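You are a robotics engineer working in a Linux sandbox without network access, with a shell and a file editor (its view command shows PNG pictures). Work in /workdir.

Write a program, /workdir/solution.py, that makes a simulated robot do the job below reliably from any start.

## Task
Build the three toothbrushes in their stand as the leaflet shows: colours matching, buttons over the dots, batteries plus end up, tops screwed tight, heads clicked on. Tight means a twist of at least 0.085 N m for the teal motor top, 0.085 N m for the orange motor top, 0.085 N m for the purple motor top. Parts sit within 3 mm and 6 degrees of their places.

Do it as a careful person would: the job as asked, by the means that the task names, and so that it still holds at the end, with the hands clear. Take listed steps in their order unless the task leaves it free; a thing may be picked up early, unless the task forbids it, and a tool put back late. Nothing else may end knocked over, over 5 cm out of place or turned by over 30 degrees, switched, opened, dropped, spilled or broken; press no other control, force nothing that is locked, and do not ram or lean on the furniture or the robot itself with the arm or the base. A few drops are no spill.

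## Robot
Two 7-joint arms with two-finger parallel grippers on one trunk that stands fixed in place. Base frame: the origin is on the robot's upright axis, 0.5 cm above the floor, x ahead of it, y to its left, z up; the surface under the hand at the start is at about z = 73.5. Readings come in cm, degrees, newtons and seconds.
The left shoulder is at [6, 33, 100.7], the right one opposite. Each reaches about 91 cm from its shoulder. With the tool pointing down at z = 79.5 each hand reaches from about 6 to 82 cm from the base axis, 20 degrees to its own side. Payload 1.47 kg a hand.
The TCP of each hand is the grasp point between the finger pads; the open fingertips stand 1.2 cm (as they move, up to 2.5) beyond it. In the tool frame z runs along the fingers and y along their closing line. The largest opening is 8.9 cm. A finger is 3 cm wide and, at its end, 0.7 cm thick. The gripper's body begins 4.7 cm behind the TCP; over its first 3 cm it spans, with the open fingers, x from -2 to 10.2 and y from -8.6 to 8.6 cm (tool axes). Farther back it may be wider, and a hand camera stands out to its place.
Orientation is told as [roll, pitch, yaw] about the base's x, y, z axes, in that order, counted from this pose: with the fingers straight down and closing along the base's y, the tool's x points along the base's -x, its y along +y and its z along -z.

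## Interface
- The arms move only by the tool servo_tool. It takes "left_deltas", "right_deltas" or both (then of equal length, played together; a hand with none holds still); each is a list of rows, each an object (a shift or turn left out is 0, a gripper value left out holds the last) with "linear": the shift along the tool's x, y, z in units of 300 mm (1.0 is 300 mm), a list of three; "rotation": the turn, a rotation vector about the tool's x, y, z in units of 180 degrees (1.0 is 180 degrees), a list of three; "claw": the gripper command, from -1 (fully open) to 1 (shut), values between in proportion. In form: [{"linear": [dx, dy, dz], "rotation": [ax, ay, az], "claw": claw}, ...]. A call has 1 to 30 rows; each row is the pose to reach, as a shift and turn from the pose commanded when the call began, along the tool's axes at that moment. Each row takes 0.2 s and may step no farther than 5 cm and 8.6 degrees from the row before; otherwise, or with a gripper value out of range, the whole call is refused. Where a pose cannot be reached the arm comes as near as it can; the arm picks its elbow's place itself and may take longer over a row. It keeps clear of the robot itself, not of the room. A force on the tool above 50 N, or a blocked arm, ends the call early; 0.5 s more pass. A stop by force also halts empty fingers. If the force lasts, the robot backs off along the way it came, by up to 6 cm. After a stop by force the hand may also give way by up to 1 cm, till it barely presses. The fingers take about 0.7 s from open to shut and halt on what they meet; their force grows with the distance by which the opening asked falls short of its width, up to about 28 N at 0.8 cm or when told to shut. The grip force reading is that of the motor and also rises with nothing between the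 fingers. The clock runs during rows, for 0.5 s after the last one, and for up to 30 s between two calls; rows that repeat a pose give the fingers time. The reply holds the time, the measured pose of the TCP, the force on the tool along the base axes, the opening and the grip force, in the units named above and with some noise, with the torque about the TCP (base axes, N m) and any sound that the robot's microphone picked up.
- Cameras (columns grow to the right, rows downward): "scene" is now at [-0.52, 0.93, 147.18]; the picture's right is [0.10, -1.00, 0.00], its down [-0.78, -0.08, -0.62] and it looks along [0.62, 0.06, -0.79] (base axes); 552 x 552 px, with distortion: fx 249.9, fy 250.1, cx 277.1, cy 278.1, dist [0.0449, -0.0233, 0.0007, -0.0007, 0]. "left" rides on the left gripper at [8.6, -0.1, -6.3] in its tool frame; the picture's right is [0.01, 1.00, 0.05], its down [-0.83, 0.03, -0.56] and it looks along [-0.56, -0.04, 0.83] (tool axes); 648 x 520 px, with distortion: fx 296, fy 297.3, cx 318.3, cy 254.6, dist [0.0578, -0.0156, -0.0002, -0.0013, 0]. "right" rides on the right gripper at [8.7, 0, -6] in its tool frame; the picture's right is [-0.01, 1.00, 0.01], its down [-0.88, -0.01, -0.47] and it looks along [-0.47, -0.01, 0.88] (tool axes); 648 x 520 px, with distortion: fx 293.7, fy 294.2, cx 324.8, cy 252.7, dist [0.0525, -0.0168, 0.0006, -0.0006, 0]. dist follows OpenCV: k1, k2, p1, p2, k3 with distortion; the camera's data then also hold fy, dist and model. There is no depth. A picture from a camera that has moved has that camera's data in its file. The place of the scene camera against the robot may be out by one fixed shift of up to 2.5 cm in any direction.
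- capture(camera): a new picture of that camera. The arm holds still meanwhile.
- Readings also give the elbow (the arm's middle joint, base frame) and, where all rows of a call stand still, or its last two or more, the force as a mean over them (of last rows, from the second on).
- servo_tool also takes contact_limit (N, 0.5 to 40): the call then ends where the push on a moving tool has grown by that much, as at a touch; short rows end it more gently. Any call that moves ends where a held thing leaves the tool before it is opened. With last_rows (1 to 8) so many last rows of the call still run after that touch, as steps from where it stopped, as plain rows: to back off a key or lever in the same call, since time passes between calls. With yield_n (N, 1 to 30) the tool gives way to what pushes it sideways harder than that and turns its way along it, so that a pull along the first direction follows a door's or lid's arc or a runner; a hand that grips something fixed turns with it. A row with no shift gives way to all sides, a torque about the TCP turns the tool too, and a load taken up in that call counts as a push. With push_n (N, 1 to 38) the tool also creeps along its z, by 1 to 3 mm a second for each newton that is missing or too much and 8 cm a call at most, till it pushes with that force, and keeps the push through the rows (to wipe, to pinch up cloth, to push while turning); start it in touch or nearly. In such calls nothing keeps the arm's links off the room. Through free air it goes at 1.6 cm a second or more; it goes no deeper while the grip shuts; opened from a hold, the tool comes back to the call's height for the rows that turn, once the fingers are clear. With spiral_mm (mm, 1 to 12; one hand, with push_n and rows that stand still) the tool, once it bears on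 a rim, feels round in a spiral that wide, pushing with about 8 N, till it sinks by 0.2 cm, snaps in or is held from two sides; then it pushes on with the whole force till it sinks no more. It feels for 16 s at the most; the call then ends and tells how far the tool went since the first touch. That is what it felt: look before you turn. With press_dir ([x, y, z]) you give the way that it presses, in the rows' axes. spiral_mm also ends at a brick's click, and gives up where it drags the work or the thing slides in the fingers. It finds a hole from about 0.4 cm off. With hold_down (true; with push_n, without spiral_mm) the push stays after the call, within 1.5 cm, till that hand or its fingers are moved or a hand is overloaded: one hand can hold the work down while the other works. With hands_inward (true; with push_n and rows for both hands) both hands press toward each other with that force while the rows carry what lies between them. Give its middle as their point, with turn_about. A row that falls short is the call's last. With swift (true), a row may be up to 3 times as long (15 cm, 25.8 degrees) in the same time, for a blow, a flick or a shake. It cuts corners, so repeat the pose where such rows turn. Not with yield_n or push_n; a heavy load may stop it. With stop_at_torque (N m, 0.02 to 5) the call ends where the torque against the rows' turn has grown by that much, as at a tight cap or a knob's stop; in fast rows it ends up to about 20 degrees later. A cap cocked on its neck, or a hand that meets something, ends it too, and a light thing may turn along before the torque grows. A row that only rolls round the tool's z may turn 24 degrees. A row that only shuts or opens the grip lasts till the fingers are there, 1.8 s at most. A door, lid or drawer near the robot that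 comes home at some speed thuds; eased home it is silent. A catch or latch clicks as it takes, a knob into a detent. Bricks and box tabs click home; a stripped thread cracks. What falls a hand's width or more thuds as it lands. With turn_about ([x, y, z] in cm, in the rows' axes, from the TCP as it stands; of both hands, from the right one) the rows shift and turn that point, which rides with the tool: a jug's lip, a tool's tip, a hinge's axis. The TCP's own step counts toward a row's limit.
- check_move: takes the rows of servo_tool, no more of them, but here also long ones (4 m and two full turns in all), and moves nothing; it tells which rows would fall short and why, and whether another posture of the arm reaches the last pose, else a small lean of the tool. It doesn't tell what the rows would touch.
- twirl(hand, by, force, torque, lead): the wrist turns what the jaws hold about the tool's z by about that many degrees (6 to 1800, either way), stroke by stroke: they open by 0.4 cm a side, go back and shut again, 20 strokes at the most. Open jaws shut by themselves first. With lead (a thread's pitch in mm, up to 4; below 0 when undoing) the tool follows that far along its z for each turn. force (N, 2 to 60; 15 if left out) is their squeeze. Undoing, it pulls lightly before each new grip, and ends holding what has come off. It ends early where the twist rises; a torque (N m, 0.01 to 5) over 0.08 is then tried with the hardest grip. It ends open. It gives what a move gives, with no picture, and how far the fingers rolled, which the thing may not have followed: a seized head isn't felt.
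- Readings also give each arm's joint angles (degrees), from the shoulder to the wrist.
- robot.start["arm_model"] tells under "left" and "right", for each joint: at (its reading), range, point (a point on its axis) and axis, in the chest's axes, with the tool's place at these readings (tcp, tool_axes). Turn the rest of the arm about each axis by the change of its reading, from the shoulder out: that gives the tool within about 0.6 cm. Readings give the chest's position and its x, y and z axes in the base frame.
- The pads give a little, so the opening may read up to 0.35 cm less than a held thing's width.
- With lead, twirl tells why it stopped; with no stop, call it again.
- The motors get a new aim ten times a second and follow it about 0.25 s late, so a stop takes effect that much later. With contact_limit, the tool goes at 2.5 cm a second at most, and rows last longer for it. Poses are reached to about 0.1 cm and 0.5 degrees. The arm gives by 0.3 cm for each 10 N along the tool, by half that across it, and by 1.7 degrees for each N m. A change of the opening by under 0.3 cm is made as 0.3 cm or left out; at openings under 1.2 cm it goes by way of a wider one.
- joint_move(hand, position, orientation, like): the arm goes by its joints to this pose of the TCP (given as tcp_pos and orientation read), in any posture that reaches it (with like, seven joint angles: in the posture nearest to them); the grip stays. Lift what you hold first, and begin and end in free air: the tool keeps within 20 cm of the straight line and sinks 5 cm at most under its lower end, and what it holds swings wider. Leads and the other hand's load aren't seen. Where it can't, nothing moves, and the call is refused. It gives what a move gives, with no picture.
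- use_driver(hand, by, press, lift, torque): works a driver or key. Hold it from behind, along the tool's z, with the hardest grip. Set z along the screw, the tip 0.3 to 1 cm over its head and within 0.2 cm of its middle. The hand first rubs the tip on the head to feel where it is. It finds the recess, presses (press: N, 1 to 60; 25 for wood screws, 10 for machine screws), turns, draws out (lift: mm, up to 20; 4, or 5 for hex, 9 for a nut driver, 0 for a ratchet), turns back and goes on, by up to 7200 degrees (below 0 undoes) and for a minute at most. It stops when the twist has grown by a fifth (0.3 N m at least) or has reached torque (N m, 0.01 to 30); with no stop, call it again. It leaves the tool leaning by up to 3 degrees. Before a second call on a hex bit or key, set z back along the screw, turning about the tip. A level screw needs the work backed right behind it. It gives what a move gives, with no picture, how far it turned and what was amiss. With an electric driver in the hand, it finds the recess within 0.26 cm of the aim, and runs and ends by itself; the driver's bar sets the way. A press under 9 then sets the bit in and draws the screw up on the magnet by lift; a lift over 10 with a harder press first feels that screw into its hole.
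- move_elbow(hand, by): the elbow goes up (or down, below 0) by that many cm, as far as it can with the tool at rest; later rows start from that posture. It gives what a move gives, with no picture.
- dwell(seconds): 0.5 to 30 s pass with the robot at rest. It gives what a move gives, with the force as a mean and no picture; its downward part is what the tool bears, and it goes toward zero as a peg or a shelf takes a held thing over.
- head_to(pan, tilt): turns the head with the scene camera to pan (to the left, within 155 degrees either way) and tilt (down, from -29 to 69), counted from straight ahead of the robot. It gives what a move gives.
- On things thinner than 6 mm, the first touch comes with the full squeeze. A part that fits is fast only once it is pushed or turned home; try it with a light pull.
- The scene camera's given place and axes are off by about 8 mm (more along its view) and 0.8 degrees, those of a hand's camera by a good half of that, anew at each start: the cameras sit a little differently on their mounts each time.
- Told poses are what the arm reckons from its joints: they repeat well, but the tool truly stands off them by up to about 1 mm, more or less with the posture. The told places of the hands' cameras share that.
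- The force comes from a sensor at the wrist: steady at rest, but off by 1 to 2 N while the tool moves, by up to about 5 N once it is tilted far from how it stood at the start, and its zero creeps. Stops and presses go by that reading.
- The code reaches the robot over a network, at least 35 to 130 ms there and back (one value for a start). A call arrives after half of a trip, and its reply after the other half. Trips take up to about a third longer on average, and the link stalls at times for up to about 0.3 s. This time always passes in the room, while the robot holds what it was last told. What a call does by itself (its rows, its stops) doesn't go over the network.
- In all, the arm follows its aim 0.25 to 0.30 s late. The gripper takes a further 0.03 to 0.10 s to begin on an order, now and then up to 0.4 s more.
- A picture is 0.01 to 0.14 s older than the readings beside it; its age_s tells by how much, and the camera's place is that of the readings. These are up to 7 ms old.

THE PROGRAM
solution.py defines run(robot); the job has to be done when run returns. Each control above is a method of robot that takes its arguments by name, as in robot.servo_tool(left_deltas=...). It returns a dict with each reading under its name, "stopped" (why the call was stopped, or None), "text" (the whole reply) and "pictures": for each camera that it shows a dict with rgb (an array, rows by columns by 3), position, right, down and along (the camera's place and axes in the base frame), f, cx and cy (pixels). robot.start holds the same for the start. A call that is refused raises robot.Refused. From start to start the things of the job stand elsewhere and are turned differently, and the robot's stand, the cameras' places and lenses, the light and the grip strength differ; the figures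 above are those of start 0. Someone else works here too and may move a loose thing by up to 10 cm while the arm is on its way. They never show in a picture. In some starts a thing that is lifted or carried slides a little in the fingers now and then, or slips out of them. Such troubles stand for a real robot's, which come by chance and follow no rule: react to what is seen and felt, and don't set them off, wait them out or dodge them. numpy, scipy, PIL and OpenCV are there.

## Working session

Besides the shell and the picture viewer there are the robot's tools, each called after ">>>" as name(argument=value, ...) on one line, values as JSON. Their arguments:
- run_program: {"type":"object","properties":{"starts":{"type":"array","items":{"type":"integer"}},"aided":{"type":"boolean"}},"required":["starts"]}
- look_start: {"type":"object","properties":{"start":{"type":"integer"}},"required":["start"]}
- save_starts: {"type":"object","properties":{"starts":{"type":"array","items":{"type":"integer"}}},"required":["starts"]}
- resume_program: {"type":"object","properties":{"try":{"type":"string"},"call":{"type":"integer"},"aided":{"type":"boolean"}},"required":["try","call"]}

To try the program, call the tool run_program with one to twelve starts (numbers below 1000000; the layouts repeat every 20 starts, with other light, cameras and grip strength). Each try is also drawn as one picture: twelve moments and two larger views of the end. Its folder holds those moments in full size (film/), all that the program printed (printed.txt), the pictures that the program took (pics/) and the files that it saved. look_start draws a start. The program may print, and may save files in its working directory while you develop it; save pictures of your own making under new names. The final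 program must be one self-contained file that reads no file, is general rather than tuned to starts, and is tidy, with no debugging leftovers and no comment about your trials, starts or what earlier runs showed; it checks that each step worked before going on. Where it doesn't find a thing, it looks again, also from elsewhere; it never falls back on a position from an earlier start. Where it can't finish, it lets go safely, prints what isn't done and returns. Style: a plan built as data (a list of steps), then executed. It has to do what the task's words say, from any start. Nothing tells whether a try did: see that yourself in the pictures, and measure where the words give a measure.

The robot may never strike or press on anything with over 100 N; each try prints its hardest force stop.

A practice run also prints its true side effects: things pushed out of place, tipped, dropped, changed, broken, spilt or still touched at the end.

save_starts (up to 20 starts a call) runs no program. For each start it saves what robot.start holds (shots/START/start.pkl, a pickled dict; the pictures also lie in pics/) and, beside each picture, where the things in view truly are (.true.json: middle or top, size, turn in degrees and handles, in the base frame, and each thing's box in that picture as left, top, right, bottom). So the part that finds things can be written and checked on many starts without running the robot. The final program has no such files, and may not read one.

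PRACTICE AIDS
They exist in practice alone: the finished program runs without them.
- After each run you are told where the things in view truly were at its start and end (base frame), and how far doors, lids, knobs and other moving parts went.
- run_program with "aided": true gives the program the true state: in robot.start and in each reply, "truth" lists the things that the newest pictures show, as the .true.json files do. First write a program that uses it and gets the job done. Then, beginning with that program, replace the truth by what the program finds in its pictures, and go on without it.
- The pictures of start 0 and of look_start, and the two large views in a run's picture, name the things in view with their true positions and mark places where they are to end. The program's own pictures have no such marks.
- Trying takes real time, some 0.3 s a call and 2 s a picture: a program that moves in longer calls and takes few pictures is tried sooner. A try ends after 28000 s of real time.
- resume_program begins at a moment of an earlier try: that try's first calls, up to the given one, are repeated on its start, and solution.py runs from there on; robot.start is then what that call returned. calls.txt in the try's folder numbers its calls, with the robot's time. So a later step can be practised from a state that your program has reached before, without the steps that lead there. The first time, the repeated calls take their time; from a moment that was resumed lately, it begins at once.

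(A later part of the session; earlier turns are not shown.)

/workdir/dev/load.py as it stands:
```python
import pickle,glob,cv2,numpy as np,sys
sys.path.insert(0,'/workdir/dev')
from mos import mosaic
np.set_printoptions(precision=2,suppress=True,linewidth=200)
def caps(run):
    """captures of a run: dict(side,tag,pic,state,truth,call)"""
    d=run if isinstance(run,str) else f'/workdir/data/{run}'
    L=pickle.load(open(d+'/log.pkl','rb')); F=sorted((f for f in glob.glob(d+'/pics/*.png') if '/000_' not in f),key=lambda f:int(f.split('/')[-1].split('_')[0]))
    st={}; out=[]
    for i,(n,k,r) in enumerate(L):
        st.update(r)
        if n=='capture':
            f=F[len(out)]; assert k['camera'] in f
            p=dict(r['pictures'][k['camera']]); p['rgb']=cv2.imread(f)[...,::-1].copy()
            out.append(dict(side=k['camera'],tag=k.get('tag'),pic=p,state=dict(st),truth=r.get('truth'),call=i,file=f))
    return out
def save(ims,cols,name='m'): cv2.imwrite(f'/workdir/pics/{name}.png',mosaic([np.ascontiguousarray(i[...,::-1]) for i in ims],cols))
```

```bash
cd /workdir && cat src/40_arm.py src/50_planning.py
```

```text
# ---------------------------------------------------------------------- arms

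MAX_GAP = 8.88
TIP = 2.5  # how far the nearly shut fingertips stand beyond the TCP
PAD = 1.55  # half the width of a finger pad
LENS, SIGHT = np.array([8.8, 0, -6.1]), np.array([-0.5, 0, 0.866])  # of the camera, roughly
TRAVEL_MARGIN = 1.2


class Link:
    """The robot's controls, with its newest readings."""

    def __init__(self, robot):
        self.robot = robot
        self.state = dict(robot.start)

    def __call__(self, control, **arguments):
        try:
            reply = getattr(self.robot, control)(**arguments)
        except self.robot.Refused as refusal:
            raise Setback(f"{control} was refused: {refusal}") from None
        self.state.update(reply)
        return reply


class Chain:
    """Kinematics of one arm, for many postures at once."""

    def __init__(self, model, chest):
        self.zero = np.array(model["at"])
        self.low, self.high = (np.array(model["range"]) + [7, -7]).T
        self.low[3] = 38  # short of the stretched elbow, where the arm would lock
        self.points = apply(chest, model["point"])
        self.axes = np.array(model["axis"]) @ chest[:3, :3].T
        self.tool = chest @ frame(np.transpose(model["tool_axes"]), model["tcp"])
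        self.shoulder = self.points[0]

    def forward(self, postures):
        """The tool's poses, and a point and the axis of each joint."""
        rotation, origin = np.tile(np.eye(3), (len(postures), 1, 1)), 0
        points, axes = [], []
        for point, axis, angles in zip(self.points, self.axes, np.radians(postures - self.zero).T):
            points.append(rotation @ point + origin)
            axes.append(rotation @ axis)
            rotation = rotation @ Rotation.from_rotvec(np.outer(angles, axis)).as_matrix()
            origin = points[-1] - rotation @ point
        moved = np.tile(np.eye(4), (len(postures), 1, 1))
        moved[:, :3, :3], moved[:, :3, 3] = rotation, origin
        return moved @ self.tool, np.stack(points, 1), np.stack(axes, 1)

    def follow(self, postures, goals, tidy_steps=0):
        """The postures that lead from these to the goals, and which of them get there.

        During the tidy steps the elbow is also drawn to its highest place.
        """
        postures, goals = np.array(postures, float), np.array(goals)
        for step in range(tidy_steps + 12):
            tools, points, axes = self.forward(postures)
            twist = Rotation.from_matrix(goals[:, :3, :3] @ tools[:, :3, :3].mT).as_rotvec()
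            error = np.hstack([goals[:, :3, 3] - tools[:, :3, 3], 30 * twist])
            jacobian = np.dstack([np.cross(axes, tools[:, None, :3, 3] - points), 30 * axes]).mT
            pull = np.radians(postures) * [0, 0, -0.6, 0, -0.08, 0, 0] * (step < tidy_steps)
            rest = error[..., None] - jacobian @ pull[..., None]
            damped = jacobian @ jacobian.mT + 0.3 * np.eye(6)
            change = np.degrees(pull + (jacobian.mT @ np.linalg.solve(damped, rest))[..., 0])
            postures += change / np.maximum(1, abs(change).max(1, keepdims=True) / 25)
            if step < tidy_steps:
                postures[:, 6] = wrap(postures[:, 6])
            postures[:, :6] = np.clip(postures, self.low, self.high)[:, :6]
        return postures, (norm(error, axis=1) < 0.05) & (abs(postures[:, 6]) < self.high[6])

    def solve(self, goals):
        """The most natural posture for each goal, and which goals are in reach."""
        wrists = [(0, 50), (75, 50), (-75, 50), (0, -35)]
        goals = np.repeat(goals, len(wrists), axis=0)
        seeds = np.tile([0.0, 20, 0, 110, 0, 0, 0], (len(goals), 1))
        seeds[:, 0] = heading((goals[:, :3, 3] - self.shoulder).T) * self.axes[0, 2]
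        seeds[:, 4:6] = wrists * (len(goals) // len(wrists))
        roll = self.forward(seeds)[0][:, :3, :3].mT @ goals[:, :3, :3]
        roll = heading([roll[:, 0, 0] + roll[:, 1, 1], roll[:, 1, 0] - roll[:, 0, 1]])
        seeds[:, 6] = roll * np.sign(self.axes[6] @ self.tool[:3, 2])
        postures, reached = self.follow(seeds, goals, tidy_steps=20)
        cost = np.where(reached, abs(postures) @ [0, 0, 1, 0, 0.2, 0, 0.1], np.inf)
        best = cost.reshape(-1, len(wrists)).argmin(1) + np.arange(0, len(goals), len(wrists))
        return postures[best], reached[best] & (abs(postures[best, 2]) < 70)


def hand_boxes(gap):
    """The gripper as boxes (low and high corner) in the tool's frame; the pads come first."""
    half = gap / 2
    tip = np.sqrt(5.5 ** 2 - (half - 0.9) ** 2) - 3  # the fingers swing on 5.5 cm links
    boxes = []
    for width, inner, outer, back, front in [(PAD, 0, 0.7, 4, 0), (0.85, 0.7, 1.4, 4, 0.5),
                                             (1.5, 0, 2.7, 5.6, 3.8), (1.5, 0, 5.4, 8.5, 5.3)]:
        boxes.append([(-width, half + inner, tip - back), (width, half + outer, tip - front)])
        boxes.append([(-width, -half - outer, tip - back), (width, -half - inner, tip - front)])
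    return np.array(boxes + [
        [(-3, -5.8, -7.5), (3, 5.8, -4.6)],  # palm
        [(-4, -6.5, -16), (4, 6.5, -7.5)],  # body
        [(-5.5, -2.2, -12.5), (8, 2.2, -8)],  # plug and camera bracket
        [(7, -2.4, -10.7), (11.9, 2.4, -5.7)],  # camera
    ])


def hand_clearance(tools, boxes, obstacles):
    """For each pose of the tool, the distance from its boxes to the nearest obstacle point."""
    middles, halves = boxes.mean(1), (boxes[:, 1] - boxes[:, 0]) / 2
    clearances = []
    for tool in tools:
        near = apply(inv(tool), obstacles[norm(obstacles - tool[:3, 3], axis=1) < 22])
        outside = np.maximum(abs(near[:, None] - middles) - halves, 0)
        clearances.append(norm(outside, axis=2).min(initial=5))
    return np.array(clearances)


def lowest(tools, boxes):
    """For each pose of the tool, the height of the lowest corner of its boxes."""
    tools = np.reshape(tools, (-1, 4, 4))
    up, halves = tools[:, 2, :3], (boxes[:, 1] - boxes[:, 0]) / 2
    return (up @ boxes.mean(1).T - abs(up) @ halves.T).min(1) + tools[:, 2, 3]


class Arm:
    """One arm with its gripper and its camera."""

    def __init__(self, link, side, world):
        self.link, self.side, self.world = link, side, world
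        chest = frame(np.transpose(link.state["chest axes"]), link.state["chest position"])
        self.chain = Chain(link.state["arm_model"][side], chest)
        self.outward = np.sign(self.chain.shoulder[1])
        self.berth = self.chain.shoulder + [28, 16 * self.outward, 1]
        self.aim = self.pose  # the commanded pose, which rows count from
        self.mount = np.eye(4)  # corrects the told place and axes of the camera
        self.held = None  # the part between the fingers
        self.hold = None  # its pose in the tool's frame
        self.failed = []  # poses of the tool that did not work out

    def read(self, name):
        return self.link.state[f"{self.side}_{name}"]

    @property
    def pose(self):
        rotation = Rotation.from_euler("xyz", self.read("orientation"), degrees=True)
        return frame(rotation.as_matrix(), self.read("tcp_pos")) @ DOWN

    @property
    def posture(self):
        return np.array(self.read("joint angles"))

    @property
    def gap(self):
        return self.read("finger_gap")

    def distance(self, point):
        return norm(point[:2] - self.chain.shoulder[:2])

    def bearing(self, point):
        return heading(point[:2] - self.chain.shoulder[:2])

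    def boxes(self):
        """The gripper as it is now, with what it holds."""
        if not self.held:
            return hand_boxes(self.gap)
        points = apply(self.hold, self.world.scale * HULLS[self.held.kind])
        return np.vstack([hand_boxes(self.gap), [[points.min(0), points.max(0)]]])

    def clearance(self, postures, boxes, obstacles):
        """For each posture, how far hand, wrist and forearm keep from the obstacles."""
        tools, points, axes = self.chain.forward(np.array(postures))
        tcp, along, wrist = tools[:, :3, 3], tools[:, :3, 2], points[:, 5]
        clearances = hand_clearance(tools, boxes, obstacles)
        for start, end, radius in [(tcp - 18 * along, tcp - 25 * along, 5.0),
                                   (wrist - 3 * axes[:, 5], wrist + 3 * axes[:, 5], 5.5),
                                   (wrist, points[:, 3], 5.5)]:
            span, offsets = (end - start)[:, None], obstacles[::3] - start[:, None]
            share = np.clip((offsets * span).sum(2) / (span ** 2).sum(2), 0, 1)
            to_things = norm(offsets - share[..., None] * span, axis=2).min(1, initial=20)
            to_table = np.minimum(start[:, 2], end[:, 2]) - self.world.table
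            clearances = np.minimum(clearances, np.minimum(to_things, to_table) - radius)
        return clearances

    def rate(self, tools, boxes, obstacles, lift=0.0):
        """How awkward each pose of the tool is (infinite if impossible), and the postures above."""
        tools = np.reshape(tools, (-1, 4, 4))
        costs, postures = np.full(len(tools), np.inf), np.zeros((len(tools), 7))
        likely = ((norm(tools[:, :3, 3] - 28 * tools[:, :3, 2] - self.chain.shoulder, axis=1) < 72)
                  & (lowest(tools, boxes[:4]) > self.world.table + 0.1)
                  & (lowest(tools, boxes[4:]) > self.world.table + 0.8))
        if likely.any():
            low, reached = self.chain.solve(tools[likely])
            high, lifted = self.chain.follow(low, shift(z=lift) @ tools[likely])
            room = np.minimum(*(self.clearance(end, boxes, obstacles) for end in (low, high)))
            spare = np.minimum(high - self.chain.low, self.chain.high - high).min(1)
            straight_wrist = np.minimum(abs(low[:, 5]), abs(high[:, 5]))
            cost = (np.maximum(2 - room, 0) ** 2 + np.maximum(1 - spare / 15, 0)
                    + np.maximum(2 - straight_wrist / 10, 0) + abs(high[:, 2]) / 60)
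            costs[likely] = np.where(reached & lifted & (room > 0.25), cost, np.inf)
            postures[likely] = high
        for tool in self.failed:
            costs += 3 * (abs((tools - tool)[:, :3] / [0.3, 0.3, 0.3, 9]).max((1, 2)) < 1)
        return costs, postures

    def travel(self, goal, posture=None):
        """Go through free air to a pose, rising as far as the things on the way demand."""
        self.failed.append(goal)
        if posture is None:
            (posture,), (reached,) = self.chain.solve([goal])
            if not reached:
                raise Setback(f"a pose is out of the {self.side} hand's reach")
        for floor in CLUTTER_HEIGHT + np.array([1, 4.5, 8, 12, 17, 23]):
            ends = [self.raised(end, floor) for end in (self.posture, posture)]
            if self.is_free(*ends):
                break
        else:
            raise Setback(f"the {self.side} hand has no free way")
        stops = [stop for start, end in pairwise([self.posture, *ends, posture])
                 if not np.allclose(start, end) for stop in self.legs(start, end)]
        for tool, stop in zip([*self.chain.forward(np.array(stops))[0][:-1], goal], stops):
            angles = Rotation.from_matrix((tool @ DOWN)[:3, :3]).as_euler("xyz", degrees=True)
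            reply = self.link("joint_move", hand=self.side, position=tool[:3, 3].tolist(),
                              orientation=angles.tolist(), like=stop.tolist())
            self.aim = self.pose if reply["stopped"] else tool
            if reply["stopped"]:
                raise Setback(f"the {self.side} hand was stopped: {reply['stopped']}")
        self.failed.pop()

    def raised(self, posture, floor):
        """The posture, lifted till the hand and its load are this far over the table."""
        tools = self.chain.forward(posture[None])[0]
        rise = self.world.table + floor - lowest(tools, self.boxes())[0]
        if rise < 0.8:
            return posture
        lifted, _ = self.chain.follow([posture], shift(z=rise) @ tools)
        return np.clip(lifted[0], self.chain.low, self.chain.high)

    def is_free(self, start, end):
        path = np.linspace(start, end, 3 + int(abs(end - start).max() / 2.5))
        height = lowest(self.chain.forward(path)[0], self.boxes()).min() - self.world.table
        room = self.clearance(path, self.boxes(), self.world.obstacles())
        return height > CLUTTER_HEIGHT - 0.3 and room.min() > TRAVEL_MARGIN

    def legs(self, start, end):
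        """Split a move by the joints so that the tool stays near the chord of each leg."""
        track = self.chain.forward(np.linspace(start, end, 11))[0][:, :3, 3]
        bulge = norm(track - np.linspace(track[0], track[-1], 11), axis=1).max()
        if bulge < 12 and track[:, 2].min() > track[[0, -1], 2].min() - 3:
            return [end]
        return self.legs(start, (start + end) / 2) + self.legs((start + end) / 2, end)

    def servo(self, rows, **options):
        return self.link("servo_tool", **{f"{self.side}_deltas": rows}, **options)

    def slide(self, goal, step=2.0, **options):
        """Go to a nearby pose in a straight line; true if something stopped the hand."""
        move = inv(self.aim) @ goal
        linear, rotation = move[:3, 3], rotvec(move)
        if norm(rotation) < 0.4:  # finer than the arm can turn
            rotation = np.zeros(3)
        count = int(np.clip(np.ceil(max(norm(linear) / step, norm(rotation) / 5)), 1, 30))
        rows = [{"linear": (linear * share / 30).tolist(),
                 "rotation": (rotation * share / 180).tolist()}
                for share in np.arange(1, count + 1) / count]
        stopped = self.servo(rows, **options)["stopped"]
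        self.aim = self.aim @ shift(*linear) @ turn(*rotation)
        if stopped or norm(self.aim[:3, 3] - self.pose[:3, 3]) > 0.5:
            self.aim = self.pose
            return True
        return False

    def rise(self, height):
        self.slide(shift(z=height) @ self.aim, step=1.0)

    def press(self, force, rows=10, **options):
        """Push straight down; true if something clicks."""
        reply = self.servo([{"linear": [0, 0, 0]}] * rows, push_n=force,
                           press_dir=(-self.aim[2, :3]).tolist(), **options)
        self.aim = self.pose
        return any(sound in str(reply.get("heard")) for sound in ("snap", "click"))

    def swing(self, point, angle, step, **options):
        """Turn about the vertical through a point, along a thread; gives the angle turned."""
        start, up = self.pose, self.aim[2, :3]
        angles = np.linspace(0, angle, 1 + int(np.ceil(abs(angle) / step)))[1:]
        rows = [{"linear": (up * THREAD_PITCH * part / 360 / 30).tolist(),
                 "rotation": (up * part / 180).tolist()} for part in angles]
        self.servo(rows, turn_about=apply(inv(self.aim), point).tolist(), **options)
        self.aim = self.pose
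        return rotvec(self.pose @ inv(start))[2]

    def twist(self, point):
        """The torque on the hand about the vertical through a point, in N m."""
        self.link("dwell", seconds=0.5)
        lever = (self.pose[:3, 3] - point) / 100
        return (self.read("ft_torque") + np.cross(lever, self.read("wrist_force")))[2]

    def set_gap(self, gap):
        self.servo([{"claw": 1 - 2 * min(gap, MAX_GAP) / MAX_GAP}])

    def look(self):
        """A picture by the hand's camera, once the arm has come to rest."""
        self.link("dwell", seconds=0.5)
        self.aim = self.pose
        return View(self.link("capture", camera=self.side)["pictures"][self.side], self)

    @property
    def parked(self):
        return norm(self.pose[:3, 3] - self.berth) < 3

    def park(self):
        if not self.parked:
            self.travel(shift(*self.berth) @ turn(z=self.bearing(self.berth) + 180) @ DOWN)


# ------------------------------------------------------------------ planning

LIFT = 6.5  # how far over a resting part the hand comes and goes
OPENING = 1.5  # how much wider than a part the fingers open
LOOKING_GAP = 6.0
DETOUR = 2.0  # the cost of setting a part down on the way
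LEANS = (0, 15, 30, 45, 55, 65, 75, 85, 98, 110, 125)  # of the fingers from a part's axis


@dataclass
class Grip:
    """A way for a hand to hold a part."""
    arm: Arm
    lean: float  # above 0 the camera is on the side of the part's tip
    grasp: np.ndarray  # the tool's pose in the part's frame
    cost: float
    pose: np.ndarray = None  # of the part
    lift: float = 0.0
    posture: np.ndarray = None  # of the arm, that much higher
    before: "Grip" = None  # the same grip where the part was before

    @property
    def hover(self):
        return shift(z=self.lift) @ self.pose @ self.grasp


def cheapest(grips, count):
    """The best grips, no two of them with the same hand and lean."""
    best = {}
    for grip in sorted(grips, key=lambda grip: grip.cost):
        best.setdefault((grip.arm, grip.lean), grip)
    return list(best.values())[:count]


class Planner:
    """Chooses grips, places to set parts down, and places to look from."""

    def __init__(self, world, arms):
        self.world, self.arms = world, arms

    def grips(self, part, rest):
        """The ways to take hold of a part that rests like this."""
        size, standing = self.world.measures(part), rest[2, 2] > 0.8
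        pads = hand_boxes(size.width + OPENING)[:4]
        middle = shift(y=-0.42 * self.world.scale * (part.kind == "head"))
        leans = {side * lean for lean in LEANS for side in (1, -1) if lean < 70 or not standing}
        for lean, spin in product(sorted(leans), range(0, 360, 90 if part.kind == "head" else 15)):
            sine, side = np.sin(np.radians(lean)), middle @ turn(z=spin)
            height = size.grip_standing + PAD * abs(sine) if standing else size.grip_lying
            tips = shift(-sine, 0, height) @ turn(y=lean) @ DOWN @ shift(z=-TIP)
            cost = abs(lean) / 20 + 0.7 * (part.kind == "head" and spin % 180 == 0)
            if not standing:
                upward = (rest @ side)[2, 0] * np.sign(lean)
                if upward < 0.95:
                    continue
                short = self.world.table + 0.25 - lowest([rest @ side @ tips], pads)[0]
                tips = shift(np.sign(lean) * short / upward) @ tips
                cost = abs(abs(lean) - 70) / 40 + 0.5 * (lean < 0) + 5 * abs((rest @ side)[2, 1])
            yield from (Grip(arm, lean, side @ tips, cost) for arm in self.arms)

    def at(self, part, grips, poses, seated=False):
        """Those of the grips that are possible with the part at any of the poses."""
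        size = self.world.measures(part)
        obstacles = self.world.obstacles(part, *self.world.brush(part.colour) * seated)
        lift, possible, grips = size.sunk + 2 if seated else LIFT, [], list(grips)
        for arm in self.arms:
            pairs = [(grip, pose) for grip in grips if grip.arm is arm for pose in poses]
            rated = arm.rate([pose @ grip.grasp for grip, pose in pairs],
                             hand_boxes(size.width + OPENING), obstacles, lift)
            possible += [Grip(arm, grip.lean, grip.grasp, grip.cost + cost, pose, lift, posture, grip)
                         for (grip, pose), cost, posture in zip(pairs, *rated) if cost < np.inf]
        return possible

    def at_seat(self, part, grips):
        seats = spun(self.world.seat(part), 360 if part.has_front else 15)
        return self.at(part, grips if part.has_front else cheapest(grips, 40), seats, seated=True)

    def spots(self, part, start):
        """Some roomy spots on the way to the stand, if possible in reach of both hands."""
        spots, rooms = self.world.free_spots(part)
        way = norm(spots - start[:2], axis=1) + norm(spots - self.world.stand[:2, 3], axis=1)
        far = np.max([norm(spots - arm.chain.shoulder[:2], axis=1) for arm in self.arms], axis=0)
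        chosen = []
        for spot in spots[np.argsort(way / 20 - np.minimum(rooms, 9) + np.maximum(far - 60, 0) / 2)]:
            if all(norm(spot - other) > 7 for other in chosen):
                chosen.append(spot)
        return chosen[:8]

    def stopovers(self, part, rest, start):
        """Poses at which to set a part down so that it rests like this, the best first."""
        middle = apply(rest, [0, 0, self.world.measures(part).length / 2]) * [1, 1, 0]
        return [shift(*spot) @ turn(z=yaw) @ shift(*-middle) @ rest
                for spot in self.spots(part, start) for yaw in range(0, 360, 45)]

    def route(self, part):
        """The grip with which to put a part down next, and whether that is at its seat."""
        picks = self.at(part, self.grips(part, part.pose), [part.pose])
        ways = []
        if part.kind == "top" or part.standing and (part.facing_known or not part.has_front):
            ways = [(grip.cost + abs(grip.posture - grip.before.posture).max() / 300, grip, True)
                    for grip in self.at_seat(part, picks)]
        for rest in [self.world.resting(UPRIGHT)] + [part.pose] * (not part.standing):
            if any(cost < DETOUR + 1 for cost, _, _ in ways):
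                break
            poses = self.stopovers(part, rest, part.pose[:3, 3])
            onward = self.grips(part, rest)
            if rest[2, 2] > 0.8 or part.kind == "top":
                onward = self.at_seat(part, onward)
            else:
                onward = [replace(grip, cost=3 * DETOUR) for grip in onward if grip.lean == 65]
            firsts, seconds = (self.at(part, cheapest(grips, 4), poses) for grips in (picks, onward))
            for rank, pose in enumerate(poses):
                rest_cost = min((grip.cost for grip in seconds if grip.pose is pose), default=50)
                ways += [(DETOUR + grip.cost / 2 + rest_cost + rank / 60, grip, False)
                         for grip in firsts if grip.pose is pose]
        if not ways:
            raise Setback(f"no hand can take the {part}")
        dbg('route', part, [(round(c, 1), g.arm.side, g.lean, f, g.pose[:2, 3]) for c, g, f in [min(ways, key=lambda way: way[0])]])  #D
        return min(ways, key=lambda way: way[0])[1:]

    def stroke(self, top, wanted):
        """A grip on a mounted top from which the hand can turn it, and by how much."""
        grips = self.at(top, self.grips(top, UPRIGHT), [self.world.seat(top)], seated=True)
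        ring = {(grip.arm, grip.lean, round(heading(grip.grasp[:, 1]) / 15) % 24): grip
                for grip in grips}
        strokes = []
        for (arm, lean, index), first in ring.items():
            last, worst = first, first.cost
            for count in range(1, 1 + int(np.ceil(abs(wanted) / 15))):
                grip = ring.get((arm, lean, (index + np.sign(wanted) * count) % 24))
                if grip is None or abs(grip.posture - last.posture).max() > 45:
                    break
                last, worst = grip, max(worst, grip.cost)
                strokes.append((worst + 12 / count, first, 15 * count))
        if not strokes:
            raise Setback(f"no hand can turn the {top}")
        return min(strokes, key=lambda stroke: stroke[0])[1:]

    def stance(self, arms, options, gap, *ignored):
        """The best of some poses for a hand, each with its cost: (arm, tool, posture) or None."""
        best = (np.inf, None)
        for arm in arms:
            tools, extras = zip(*options(arm))
            boxes = arm.boxes() if arm.held else hand_boxes(gap)
            costs, postures = arm.rate(tools, boxes, self.world.obstacles(*ignored))
            costs += np.array(extras) + 0.7 * arm.parked
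            if costs.min() < best[0]:
                best = (costs.min(), (arm, tools[costs.argmin()], postures[costs.argmin()]))
        return best[1]

    def vantage(self, point, azimuth):
        """A stance from which a camera looks at a point from about this side."""
        def options(arm):
            for lean, yaw in product((0, 15, 30, 45), range(0, 360, 30)):
                tool = turn(z=arm.bearing(point)) @ turn(y=-lean) @ turn(z=yaw) @ DOWN
                for aside, slant, distance in product(range(-90, 91, 30), (40, 25), (16, 21, 28)):
                    ray = (turn(z=azimuth + aside) @ turn(y=slant))[:3, 2]
                    off = np.degrees(np.arccos(-ray @ tool[:3, :3] @ SIGHT))
                    pose = shift(*point + distance * ray) @ tool @ shift(*-LENS)
                    if off < 22 and pose[2, 3] > self.world.table + 10:
                        yield pose, (lean + off + 2 * abs(aside) - 2 * slant + 4 * distance) / 40

        return self.stance([arm for arm in self.arms if arm.held] or self.arms, options, LOOKING_GAP)
```

```bash
cd /workdir && cat src/60_work.py src/90_run.py dev/harness.py
```

```text
# ------------------------------------------------------------------- the work

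TIGHT = 0.105  # N m, safely over the twist that is asked for
SQUARE = 2.0  # a button counts as over its dot within this angle
# How far over its seat a part may be when it is let go, and when it has settled.
RELEASE = {"handle": 0.3, "battery": 0.9, "top": 0.55, "head": 0.85}
SETTLED = {"handle": 0.25, "battery": 0.3, "top": 0.55, "head": 0.85}
ON_SEAT = np.array([0.15, 0.15, 0.02, 0.7, 0.7, 5])  # the slack of a mounted part
NEAR_SEAT = np.array([0.3, 0.3, 0.4, 2, 2, 10])

# Where each hand looks from: distance and angle from its shoulder, and its lean.
SURVEY = [(36, 15, 10), (50, 12, 45), (50, -15, 45), (50, -40, 45), (38, -48, 10), (36, -15, 10)]
# How each hand looks at the stand: its yaw, roll and pitch, and its distance.
ORBIT = [(55, 15, 20, 13), (105, -15, -8, 12), (155, 0, 28, 19),
         (205, 18, -8, 12), (255, -15, 20, 13), (305, 0, -12, 18)]


class Assembler:
    """The steps of the job. Each checks its result and raises a Setback if that is amiss."""

    def __init__(self, robot):
        self.world, link = World(), Link(robot)
        self.arms = [Arm(link, side, self.world) for side in ("left", "right")]
        self.planner = Planner(self.world, self.arms)
        self.overview = []  # the views of the newest survey
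        self.rounds = 0  # counts surveys and orbits, so that each looks from other places

    # Looking

    def bring(self, arm, tool, posture=None, gap=None):
        """Take a hand to a pose, with the other one out of its way."""
        for other in self.arms:
            if other is not arm:
                other.park()
        if gap is not None and not arm.held and arm.gap > gap + 0.3:
            arm.set_gap(gap)
        arm.travel(tool, posture)
        if gap is not None and not arm.held and arm.gap < gap - 0.3:
            arm.set_gap(gap)

    def sweep(self):
        """Views of the whole table."""
        views, aside = [], 6 * ((self.rounds + 1) % 3 - 1)
        self.rounds += 1
        for arm, (distance, angle, lean) in product(self.arms, SURVEY):
            centre = shift(*arm.chain.shoulder[:2], self.world.table + 24.5)
            self.bring(arm, centre @ turn(z=angle * arm.outward + aside) @ shift(distance)
                       @ turn(z=180) @ turn(y=lean) @ DOWN, gap=0)
            views.append(arm.look())
        return views

    def look_at(self, point, azimuths):
        """Close views of a point from these sides, as far as the hands get there."""
        views = []
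        for azimuth in azimuths:
            stance = self.planner.vantage(point, azimuth)
            if stance:
                self.bring(*stance, gap=LOOKING_GAP)
                views.append(stance[0].look())
        if not views:
            raise Setback("no camera gets near enough")
        return views

    def look_at_front(self, point):
        return self.look_at(point, heading(-self.world.stand[:, 1]) + np.array([-30, 30]))

    def survey(self):
        self.overview = self.sweep()
        if not self.world.find_stand(self.overview):
            raise Setback("the stand is not to be seen")
        self.world.find_leaflet(self.overview)

    def calibrate(self):
        def options(arm):
            for lean, aside, back in product(range(0, 51, 10), (0, -25, 25), (0, 4, 8)):
                tool = (shift(*middle) @ turn(z=arm.bearing(middle)) @ turn(y=-lean)
                        @ turn(z=yaw + aside) @ turn(roll, pitch) @ shift(z=distance + back) @ DOWN)
                if lowest(tool, hand_boxes(0)) > self.world.table + 10:
                    yield tool, (lean + abs(aside) + 3 * back) / 15

        views, middle = [], apply(self.world.stand, [0, -1, PLATE])
        for arm, (yaw, roll, pitch, distance) in product(self.arms[::-1], ORBIT):
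            stance = self.planner.stance([arm], options, 0)
            if stance:
                self.bring(*stance, gap=0)
                views.append(arm.look())
        before = self.world.stand
        self.world.find_stand(views)
        unmoved = norm((self.world.stand - before)[:3, 3]) < 1.5
        agreeing = self.world.calibrate(views + self.overview if unmoved else views)
        dbg('calibrated', unmoved, [sum(v.arm is a for v in agreeing & set(views)) for a in self.arms], len(views), self.world.scale, versus_stand(self.world.stand, self.world))  #D
        if min(sum(view.arm is arm for view in agreeing & set(views)) for arm in self.arms) < 4:
            raise Setback("the views of the stand do not agree")

    def find_things(self):
        self.world.find_things(self.overview)
        missing = [str(part) for part in self.world.parts.values() if part.pose is None]
        if missing:
            self.overview = self.sweep()
            raise Setback(f"not to be seen: {', '.join(missing)}")

    def locate_stand(self):
        world = self.world
        views = self.look_at_front(world.stand[:3, 3])
        if world.confirm_stand(views):
            return
        if not (world.find_stand(views) or world.find_stand(self.sweep())):
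            raise Setback("the stand is not to be seen")
        if not world.confirm_stand(self.look_at_front(world.stand[:3, 3])):
            raise Setback("the stand is not where it seemed to be")

    def locate(self, part):
        """Find out exactly how a loose part rests."""
        world = self.world
        for _ in range(3):
            if part.pose is None and not world.search(part, self.sweep()):
                break
            middle = world.middle(part)
            sides = [60, 180, 300] if part.kind == "handle" else [120, 240]
            nearest = min(self.arms, key=lambda arm: arm.distance(middle))
            views = self.look_at(middle, nearest.bearing(middle) + np.array(sides))
            if world.confirm(part, views, world.slack(part, 0.5)):
                if part.has_front and part.standing:
                    world.find_front(part, views)
                return
            world.search(part, views)
        raise Setback(f"the {part} is not to be seen")

    def inspect(self, part):
        """Look at a part on its brush; gives its pose as seen from its seat."""
        world = self.world
        views = self.look_at_front(world.middle(part))
        if not world.confirm_stand(views):
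            raise Setback("the stand has moved")
        if not world.confirm(part, views, NEAR_SEAT):
            raise Setback(f"the {part} is not at its place")
        if part.has_front:
            world.find_front(part, views)
        dbg('inspect', part, (inv(world.seat(part)) @ part.pose)[:3, 3], rotvec(inv(world.seat(part)) @ part.pose))  #D
        return inv(world.seat(part)) @ part.pose

    # Carrying

    def close_on(self, part, arm, tool):
        """Lower the open fingers round a part and shut them."""
        arm.slide(shift(z=arm.pose[2, 3] - tool[2, 3] - 0.6) @ tool)
        if arm.slide(tool, step=0.5, contact_limit=6):
            arm.failed.append(tool)
            raise Setback(f"the fingers met something at the {part}")
        arm.set_gap(0)
        dbg('gap', part, arm.gap, self.world.measures(part).width, arm.read('grip_force'))  #D
        if not self.holds(arm, part):
            raise Setback(f"the fingers missed the {part}")

    def holds(self, arm, part):
        return abs(arm.gap - self.world.measures(part).width) < 0.6

    def release(self, arm, part):
        arm.set_gap(self.world.measures(part).width + OPENING)
        arm.held = None
        arm.rise(LIFT - 1)

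    def pick(self, part, grip):
        world, arm = self.world, grip.arm
        self.bring(arm, grip.hover, grip.posture, world.measures(part).width + OPENING)
        slack = [0.15, 0.15, 0, 0, 0, 0 if part.standing else 3]
        if not world.confirm(part, [arm.look()], np.array(slack)):
            raise Setback(f"the {part} has moved")
        self.close_on(part, arm, part.pose @ grip.grasp)
        arm.held, arm.hold, part.pose = part, inv(grip.grasp), None
        self.check_hold(arm, arm.look())  #D
        arm.rise(grip.lift)
        self.check_hold(arm, arm.look())

    def check_hold(self, arm, view):
        """See whether the held part is still there, and whether it has slid."""
        if not self.holds(arm, arm.held):
            raise Setback(f"the {arm.held} slipped out of the fingers")
        pieces, pose = self.world.pieces(arm.held), arm.pose @ arm.hold
        seen = fit(pieces, pose, [view], np.array([0.3, 0.05, 0.5, 0.5, 6, 0.5]),
                   (20, 12, 7, 4, 2, 2), pivot=arm.pose @ shift(z=TIP - 1))
        dbg('hold', arm.held, support(pieces, pose, [view]), support(pieces, seen, [view]), (inv(arm.pose) @ seen - arm.hold)[:3, 3], rotvec(inv(arm.pose) @ seen @ inv(arm.hold)), 'nominal', versus(arm.held, pose, self.world), 'seen', versus(arm.held, seen, self.world))  #D
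        if support(pieces, seen, [view]) > support(pieces, pose, [view], 3) + 0.1:
            arm.hold = inv(arm.pose) @ seen
            dbg('SLID')  #D

    def put(self, part, grip, seated):
        """Carry the held part to its seat or to a spot on the table, and let go of it there."""
        world, arm, size = self.world, grip.arm, self.world.measures(part)
        self.bring(arm, grip.hover, grip.posture)
        view = arm.look()
        self.check_hold(arm, view)
        goal, mouth, allowed = grip.pose.copy(), 0, 0.4
        if seated:
            load, carrier = apply(arm.pose @ arm.hold, world.scale * HULLS[part.kind]), world.carrier(part)
            if not (world.confirm(carrier, [view], ON_SEAT, load) if carrier
                    else world.confirm_stand([view], load)):
                raise Setback(f"the seat of the {part} has moved")
            goal[:3, 3], mouth, allowed = world.seat(part)[:3, 3], size.sunk, RELEASE[part.kind]
        tool = goal @ inv(arm.hold)
        arm.slide(shift(z=mouth + 0.7) @ tool, step=0.5, contact_limit=6)
        arm.slide(shift(z=allowed - 0.5) @ tool, step=0.15, contact_limit=5)
        dbg('lowered', part, (arm.pose - tool)[:3, 3], arm.read('wrist_force'))  #D
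        if seated and arm.pose[2, 3] - tool[2, 3] > allowed:
            arm.press(10, rows=3, spiral_mm=3)
            dbg('SPIRAL', part, (arm.pose - tool)[:3, 3], arm.read('wrist_force'))  #D
        if arm.pose[2, 3] - tool[2, 3] > allowed or not self.holds(arm, part):
            raise Setback(f"the {part} did not go down to its place")
        part.pose, part.mounted = goal, seated
        if seated and part.kind == "head":
            part.clicked = arm.press(30, rows=12)
            dbg('pressed', part, part.clicked, (arm.pose - tool)[:3, 3], arm.read('wrist_force'))  #D
        self.release(arm, part)

    def mount(self, part):
        for _ in range(4):
            if part.mounted:
                break
            self.locate(part)
            grip, seated = self.planner.route(part)
            self.pick(part, grip.before)
            self.put(part, grip, seated)
        off = self.inspect(part)
        if not part.mounted or off[2, 3] > SETTLED[part.kind]:
            raise Setback(f"the {part} is not seated")

    # Screwing and clicking

    def grip_top(self, top, angle):
        """Take hold of a mounted top so as to turn it; gives the hand and how far it can turn."""
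        world = self.world
        grip, sweep = self.planner.stroke(top, angle)
        dbg('stroke', grip.arm.side, grip.lean, sweep, grip.cost)  #D
        self.bring(grip.arm, shift(z=2) @ grip.hover, grip.posture, world.measures(top).width + OPENING)
        if not world.confirm(top, [grip.arm.look()], ON_SEAT):
            raise Setback(f"the {top} has moved")
        band = apply(top.pose, [0, 0, 1]) - [0, 0, 1]
        self.close_on(top, grip.arm, frame(grip.pose[:3, :3], band) @ grip.grasp)
        return grip.arm, sweep, band + [0, 0, 1]

    def tighten(self, top):
        arm, sweep, axis = self.grip_top(top, -150)
        start, total = arm.aim, 0
        while total < 1500:
            rest, turned, twist = arm.twist(axis), 0, 0
            while turned < sweep - 3 and twist < TIGHT:
                if twist < 0.035:
                    turned -= arm.swing(axis, turned - sweep, 5, stop_at_torque=0.06)
                else:
                    turned -= arm.swing(axis, -2, 1)
                twist = arm.twist(axis) - rest
                dbg('turn', total, turned, twist, arm.read('wrist_force'), yaws(top.colour))  #D
            total += turned
            if twist >= TIGHT:
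                arm.swing(axis, 16, 3)
                dbg('back', yaws(top.colour))  #D
                top.pose = self.world.seat(top)
                return self.release(arm, top)
            arm.set_gap(arm.gap + 1)
            arm.swing(axis, turned, 8)
            arm.set_gap(0)
        raise Setback(f"the {top} does not get tight")

    def square(self, handle):
        """Turn a brush in its socket till its button is over the dot."""
        top = self.world.parts["top", handle.colour]
        for _ in range(4):
            off = rotvec(self.inspect(handle))[2]
            if not handle.facing_known or abs(off) > 30:
                raise Setback(f"the button of the {handle} is not to be seen")
            if abs(off) < SQUARE:
                return
            arm, _, axis = self.grip_top(top, -off)
            arm.swing(axis, -off, 2, stop_at_torque=0.06)
            self.release(arm, top)
        raise Setback(f"the button of the {handle} is not over its dot")

    def click(self, head):
        if not head.clicked:
            raise Setback(f"the {head} did not click")

    def recover(self):
        """Free the hands after a setback."""
        raise RuntimeError("no recovery yet")


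# ------------------------------------------------------------------- the plan

ATTEMPTS = 4


@dataclass
class Step:
    words: str
    action: callable
    arguments: tuple = ()


PREPARATION = [Step("survey the table", Assembler.survey),
               Step("calibrate the cameras on the stand", Assembler.calibrate),
               Step("find the parts", Assembler.find_things)]

# The leaflet's stages; each is done for all three brushes before the next.
STAGES = [[("stand the {} in its socket", Assembler.mount, "handle")],
          [("put the {} in, plus end up", Assembler.mount, "battery")],
          [("set the {} on", Assembler.mount, "top"),
           ("screw the {} tight", Assembler.tighten, "top"),
           ("turn the button of the {} over its dot", Assembler.square, "handle")],
          [("set the {} on", Assembler.mount, "head"),
           ("click the {} home", Assembler.click, "head")]]


def assembly_plan(world):
    """The steps for all brushes, the farthest first so that no hand reaches over a taller one."""
    colours = sorted(COLOURS, key=lambda colour: -world.socket(colour)[0, 3])
    return [Step(words.format(world.parts[kind, colour]), action, (world.parts[kind, colour],))
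            for stage in STAGES for colour in colours for words, action, kind in stage]


def execute(assembler, plan):
    """Do the steps in their order; gives those that are left undone."""
    for index, step in enumerate(plan):
        checkpoint(assembler, step)  #D
        for _ in range(ATTEMPTS):
            try:
                step.action(assembler, *step.arguments)
                break
            except Setback as setback:
                dbg('SETBACK', setback)  #D
                print(f"Could not {step.words}: {setback}.")
                assembler.recover()
        else:
            return plan[index:]
    return []


def run(robot):
    assembler = Assembler(robot)
    if resumed(assembler): return execute(assembler, resumed(assembler))  #D
    undone = execute(assembler, PREPARATION) or execute(assembler, assembly_plan(assembler.world))
    for arm in assembler.arms:
        arm.park()
    print("Not done: " + "; ".join(step.words for step in undone) if undone else "All done.")


# ===== development harness (not part of the final file)
import pickle as _pickle, time as _time
_LOG=[]
class _Proxy:
    def __init__(s,r): s._r=r; s.start=r.start; s.Refused=r.Refused; _LOG.append(('start',{},_strip(r.start)))
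    def __getattr__(s,n):
        def f(**k):
            try: rep=getattr(s._r,n)(**k)
            except s.Refused as e:
                _LOG.append((n,k,{'refused':str(e)})); raise
            _LOG.append((n,k,_strip(rep)))
            if rep.get('heard') and rep['heard']!='snap': dbg('HEARD',rep['heard'])
            if rep.get('stopped') and 'as much as was asked' not in rep['stopped']: dbg('STOP',n,rep['stopped'])
            return rep
        return f
def _strip(r):
    d={k:v for k,v in r.items() if k not in('pictures','text')}
    d['pictures']={c:{a:b for a,b in p.items() if a!='rgb'} for c,p in r.get('pictures',{}).items()}
    return d
_DBG=[]
def dbg(*a):
    t=next((l[2]['t'] for l in _LOG[::-1] if 't' in l[2]),0)
    with np.printoptions(precision=2,suppress=True,linewidth=200,legacy='1.25'):
        _DBG.append(f'[{len(_LOG)-1} {t:.0f}s] '+' '.join(f'{x:.2f}' if isinstance(x,(float,np.floating)) else str(x) for x in a))
    if globals().get('_ECHO'): print(_DBG[-1])
_run=run
def run(robot):
    t=_time.time()
    try: _run(_Proxy(robot))
    except Exception as e:
        import traceback; dbg('CRASH',traceback.format_exc(-3)); print('CRASH',repr(e)[:100])
    finally:
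        if not globals().get('_ECHO'):
            dbg('real s',_time.time()-t,'cpu',_time.process_time())
            _pickle.dump(_LOG,open('log.pkl','wb')); open('dbg.txt','w').write('\n'.join(_DBG)+'\n')
def _truth(name,near=None):
    for n,k,r in _LOG[::-1]:
        c=[t for t in r.get('truth') or [] if t['name']==name]
        if c: return min(c,key=lambda t:norm(near-t['centre'])) if near is not None else c[0]
        if n=='capture': return None
_N={'handle':'{} toothbrush handle','battery':'toothbrush battery','top':'{} motor top','head':'{} brush head'}
def versus(part,pose,w):
    mid=apply(pose,w.scale*np.array({'handle':[0,0,3.7],'battery':[0,0,2.5],'top':[0,0,2.75],'head':[0,-.25,3.43]}[part.kind]))
    t=_truth(_N[part.kind].format(part.colour),mid)
    if not t: return ''
    return f"ERR{np.round(mid-t['centre'],2)}"+(f" yaw {wrap(heading(pose[:,0])-t['yaw']):.1f}" if part.has_front else '')+f" tilt {np.degrees(np.arccos(min(1,pose[2,2]))):.1f}/{t.get('tilt')}"
def versus_stand(pose,w):
    t=_truth('toothbrush stand')
    if not t: return ''
    return f"ERR{np.round(apply(pose,w.scale*np.array([0,-.4,1.8]))-t['centre'],2)} yaw {wrap(heading(pose[:,0])-t['yaw']):.1f} scale {t['size'][0]/23:.3f}"
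def yaws(c):
    return [(t['yaw'],t['centre'][2],t.get('tilt')) for t in (_truth(n) for n in(f'{c} motor top',f'{c} toothbrush handle','toothbrush stand')) if t]
_CK={}
def checkpoint(a,step):
    dbg('==',step.words,'cpu',round(_time.process_time()))
    d=dict(a.world.__dict__); d['parts']={k:dict(p.__dict__) for k,p in a.world.parts.items()}; d.pop('dbg2',0)
    _CK[len(_LOG)-1]=_pickle.dumps((step.words,d,[x.mount for x in a.arms])); _pickle.dump(_CK,open('ck.pkl','wb'))
    open('dbg.txt','w').write('\n'.join(_DBG)+'\n')
def resumed(a):
    if not globals().get('_RESUME'): return None
    words,d,m=_pickle.loads(bytes.fromhex(_RESUME)); P=d.pop('parts'); a.world.__dict__.update(d)
    for k,p in a.world.parts.items(): p.__dict__.update(P[k])
    for x,mm in zip(a.arms,m): x.mount=mm
    plan=assembly_plan(a.world); i=[s.words for s in plan].index(words)
    return plan[i:i+_STEPS]
```

```bash
cd /workdir && ls runs && ls runs/020_start10 && grep -n -E "turn|back|stroke|== " runs/020_start10/dbg.txt | sed -n 1,80p | cut -c1-200; cat dev/env.py
```

```text
002_start1
003_start0
004_start0
005_start0
007_start0
008_start0
009_start0
010_start0
011_start0
012_start0
013_start0
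014_start0
015_start0
016_start19
017_start0
017_start1
017_start2
017_start3
017_start4
017_start5
017_start6
017_start7
017_start8
017_start9
018_start10
018_start11
018_start12
018_start13
018_start14
018_start15
018_start16
018_start17
018_start18
019_start10
019_start3
020_start10
calls.txt
ck.pkl
dbg.txt
film
film.png
log.pkl
pics
printed.txt
solution.py
1:[0 0s] == survey the table cpu 0
2:[40 45s] == calibrate the cameras on the stand cpu 2
4:[78 92s] == find the parts cpu 4
5:[78 92s] == stand the purple brush's handle in its socket cpu 24
23:[116 174s] == stand the orange brush's handle in its socket cpu 32
40:[155 242s] == stand the teal brush's handle in its socket cpu 38
58:[195 304s] == put the purple brush's battery in, plus end up cpu 44
71:[227 353s] == put the orange brush's battery in, plus end up cpu 50
86:[261 419s] == put the teal brush's battery in, plus end up cpu 56
99:[293 471s] == set the purple brush's top on cpu 61
112:[335 530s] == screw the purple brush's top tight cpu 66
113:[335 530s] stroke right 0 150 0.00
116:[346 549s] turn 0 149.90 0.01 [0.4, -1.8, 0.8] [(-32.0, 85.0, 0), (59.0, 79.3, 0), (73.0, 75.9, 0)]
117:[352 567s] turn 149.90 150.00 0.02 [-1.8, -0.6, 1.2] [(180.0, 84.9, 1), (62.0, 79.3, 2), (73.0, 75.9, 0)]
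118:[358 587s] turn 299.90 150.20 0.03 [-1.6, -2.0, 1.5] [(30.0, 84.8, 1), (60.0, 79.3, 1), (73.0, 75.9, 0)]
120:[364 597s] turn 450.10 6.10 0.00 [0.7, -0.5, 1.4] [(26.0, 84.8, 1), (61.0, 79.3, 1), (73.0, 75.9, 0)]
122:[366 599s] turn 450.10 11.10 0.00 [0.9, -0.6, 0.9] [(21.0, 84.8, 1), (60.0, 79.3, 1), (73.0, 75.9, 0)]
124:[368 601s] turn 450.10 14.80 0.00 [0.5, -0.6, 0.9] [(17.0, 84.8, 1), (60.0, 79.3, 1), (73.0, 75.9, 0)]
126:[370 603s] turn 450.10 18.50 0.00 [0.3, -0.5, 0.5] [(13.0, 84.8, 1), (60.0, 79.3, 1), (73.0, 75.9, 0)]
128:[372 605s] turn 450.10 22.61 0.01 [0.5, -0.6, 1.1] [(9.0, 84.8, 1), (59.0, 79.3, 1), (73.0, 75.9, 0)]
130:[374 607s] turn 450.10 25.71 0.01 [0.8, -0.4, 0.6] [(6.0, 84.8, 1), (59.0, 79.3, 1), (73.0, 75.9, 0)]
132:[376 609s] turn 450.10 29.11 0.05 [0.3, -0.6, 0.7] [(3.0, 84.8, 1), (56.0, 79.3, 1), (73.0, 75.9, 0)]
133:[378 611s] turn 450.10 30.61 0.06 [0.4, -0.5, 0.8] [(1.0, 84.8, 1), (54.0, 79.3, 1), (73.0, 75.9, 0)]
134:[380 613s] turn 450.10 32.81 0.09 [0.7, -0.6, 0.8] [(-1.0, 84.8, 1), (52.0, 79.3, 1), (73.0, 75.9, 0)]
135:[382 616s] turn 450.10 34.41 0.10 [0.8, -0.6, 1.1] [(-3.0, 84.8, 1), (50.0, 79.3, 1), (73.0, 75.9, 0)]
136:[384 618s] turn 450.10 36.41 0.09 [0.5, -0.8, 0.9] [(-5.0, 84.8, 1), (48.0, 79.3, 1), (73.0, 75.9, 0)]
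137:[386 620s] turn 450.10 38.21 0.19 [0.6, -1.0, 0.9] [(-7.0, 84.8, 1), (47.0, 79.3, 1), (73.0, 75.9, 0)]
138:[387 621s] back [(9.0, 84.8, 1), (56.0, 79.3, 1), (73.0, 75.9, 0)]
139:[389 624s] == turn the button of the purple brush's handle over its dot cpu 68
144:[396 634s] stroke right 0 15 0.00
151:[415 659s] == set the orange brush's top on cpu 74
161:[439 698s] CRASH Traceback (most recent call last):
169:    raise Setback(f"the seat of the {part} has moved")
170:<run_path>.Setback: the seat of the orange brush's top has moved
174:Traceback (most recent call last):
from load import *
import glob as _g
for _f in sorted(_g.glob('/workdir/src/[0-8]*.py')): exec(compile(open(_f).read(),_f,'exec'))
def dbg(*a):
    if ECHO: print(*a)
ECHO=[]
def versus(*a): return ""
versus_stand=versus
class FakeArm:
    def __init__(s,side): s.side=side; s.mount=np.eye(4); s.zoom=1.; s.table=None
def views(run):
    arms={h:FakeArm(h) for h in('left','right')}; V=[]
    for c in caps(run):
        a=arms[c['side']]; st=c['state']
        a.pose=frame(Rotation.from_euler('xyz',st[a.side+'_orientation'],degrees=True).as_matrix(),st[a.side+'_tcp_pos'])@DOWN; a.gap=st[a.side+'_finger_gap']
        v=View(c['pic'],a); v.tag=c['tag']; v.truth=c['truth']; v.call=c['call']; V.append(v)
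    return arms,V
def things(V):
    T={}
    for v in V:
        for t in v.truth or []: T[t['name'],tuple(t['centre']) if t['name']=='toothbrush battery' else 0]=t
    return list(T.values())
def thing(V,name): return [t for t in things(V) if t['name']==name][-1]
def tpose(t): return shift(*t['centre'][:2],t['foot_top_z'][0])@turn(z=t['yaw'])
import warnings; warnings.filterwarnings('ignore')
def calibrated(s):
    arms,V=views(s); st=[]
    for side,a in arms.items():
        C=[v for v in V if v.arm is a and not(s==7 and v.tag=='survey')]; t=thing(C,'toothbrush stand'); sc=t['size'][0]/23
        D0={c:np.array([i*7.5,-2.4,1.6]) for c,i in zip(COLOURS,(-1,0,1))}
        O=[(v,D0[c],v.project(m)) for v,c,m in round_marks(C,t['foot_top_z'][0]+1.6,.05) if norm(m-apply(tpose(t),sc*D0[c]))<2.2]
        def f(x):
            a.mount=shift(*x[:3])@turn(*x[3:6]); P=tpose(t)@shift(*x[6:9])@turn(z=x[9])
            return np.r_[np.concatenate([v.project(apply(P,(sc+x[10]/100)*d))-uv for v,d,uv in O]),x[:6]/[.5,.5,1.4,.5,.5,.5]]
        r=least_squares(f,np.zeros(11),loss='cauchy',f_scale=1); f(r.x); a.cal=r.x; a.rms=np.median(abs(r.fun)); a.table=t['foot_top_z'][0]+r.x[8]; st.append(sc+r.x[10]/100)
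    return arms,V,np.mean(st+[sc,sc])
def shape(kind,colour,sc,S=None): return [(colour if f=='paint' else f,sc*p) for f,p in (S or SHAPES)[kind]]
def truepart(t,sc,table):
    kind=t['name'].split()[-1]; colour=t['name'].split()[0] if kind!='battery' else 'green'
    if kind=='top': P=shift(*t['centre'])@turn(z=t['yaw'])@turn(y=t['tilt'])@shift(z=-2.7*sc)
    else: P=shift(*t['centre'][:2],table+(1.2*sc if kind=='head' else 0))@turn(z=t['yaw'])@shift(y=.2*(kind=='head'))
    return kind,colour,P
def overlay(v,pieces,P,size=330,margin=14,found=True):
    W=placed(pieces,P); px=v.project(np.vstack([p for _,p in W])); lo=px.min(0)-margin; hi=px.max(0)+margin; k=size/(hi-lo).max(); o=(lo+hi)/2-size/k/2
    im=cv2.warpAffine(v.rgb,np.array([[k,0,-o[0]*k],[0,k,-o[1]*k]]),(size,size),flags=cv2.INTER_CUBIC)
    p,n,sig=visible_edges(v,W)
    for q,sg in zip((v.project(p)-o)*k,sig): cv2.circle(im,tuple(np.int32(q*16)),14,(255,255,0) if sg in PAINTS else (255,0,0),-1,cv2.LINE_AA,4)
    return im
def closesets(V):
    G={}
    for v in V:
        if isinstance(v.tag,tuple): G.setdefault((v.tag[0],tuple(v.tag[1])),[]).append(v)
    return [([t for t in things(V) if t['name']==n and tuple(t['centre'])==c][0],vs) for (n,c),vs in G.items()]
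def world(s):
    arms,V=views(s); d,m=pickle.load(open(f'/tmp/w{s}.pkl','rb')); w=World(); w.found=d.pop('parts'); w.__dict__.update(d)
    for h in arms: arms[h].mount=m[h]
    return w,arms,V
def runworld(run,call):
    """world at the checkpoint at or before call, and the run's views"""
    d=_g.glob(f'/workdir/runs/{run}*')[0]; arms,V=views(d); ck=pickle.load(open(d+'/ck.pkl','rb'))
    words,dd,m=pickle.loads(ck[max(k for k in ck if k<=call)]); w=World(); P=dd.pop('parts'); w.__dict__.update(dd)
    for k,p in w.parts.items(): p.__dict__.update(P[k])
    arms['left'].mount,arms['right'].mount=m
    return w,{v.call:v for v in V}
def calls(run,a,b):
    L=pickle.load(open(_g.glob(f'/workdir/runs/{run}*')[0]+'/log.pkl','rb'))
    for i in range(a,b+1):
        n,k,r=L[i]; h='left' if 'left' in str(k) else 'right' if 'right' in str(k) else h
        rows=k.get(h+'_deltas'); print(i,n,(len(rows),np.array(rows[-1].get('linear',[0]))*30,np.array(rows[-1].get('rotation',[0]))*180) if rows else '',{x:y for x,y in k.items() if x in('contact_limit','push_n','spiral_mm')},[r.get(h+'_'+x) for x in('tcp_pos','orientation','wrist_force')],r.get('t'),(r.get('stopped') or r.get('refused') or '')[:200],r.get('heard') or '')
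```

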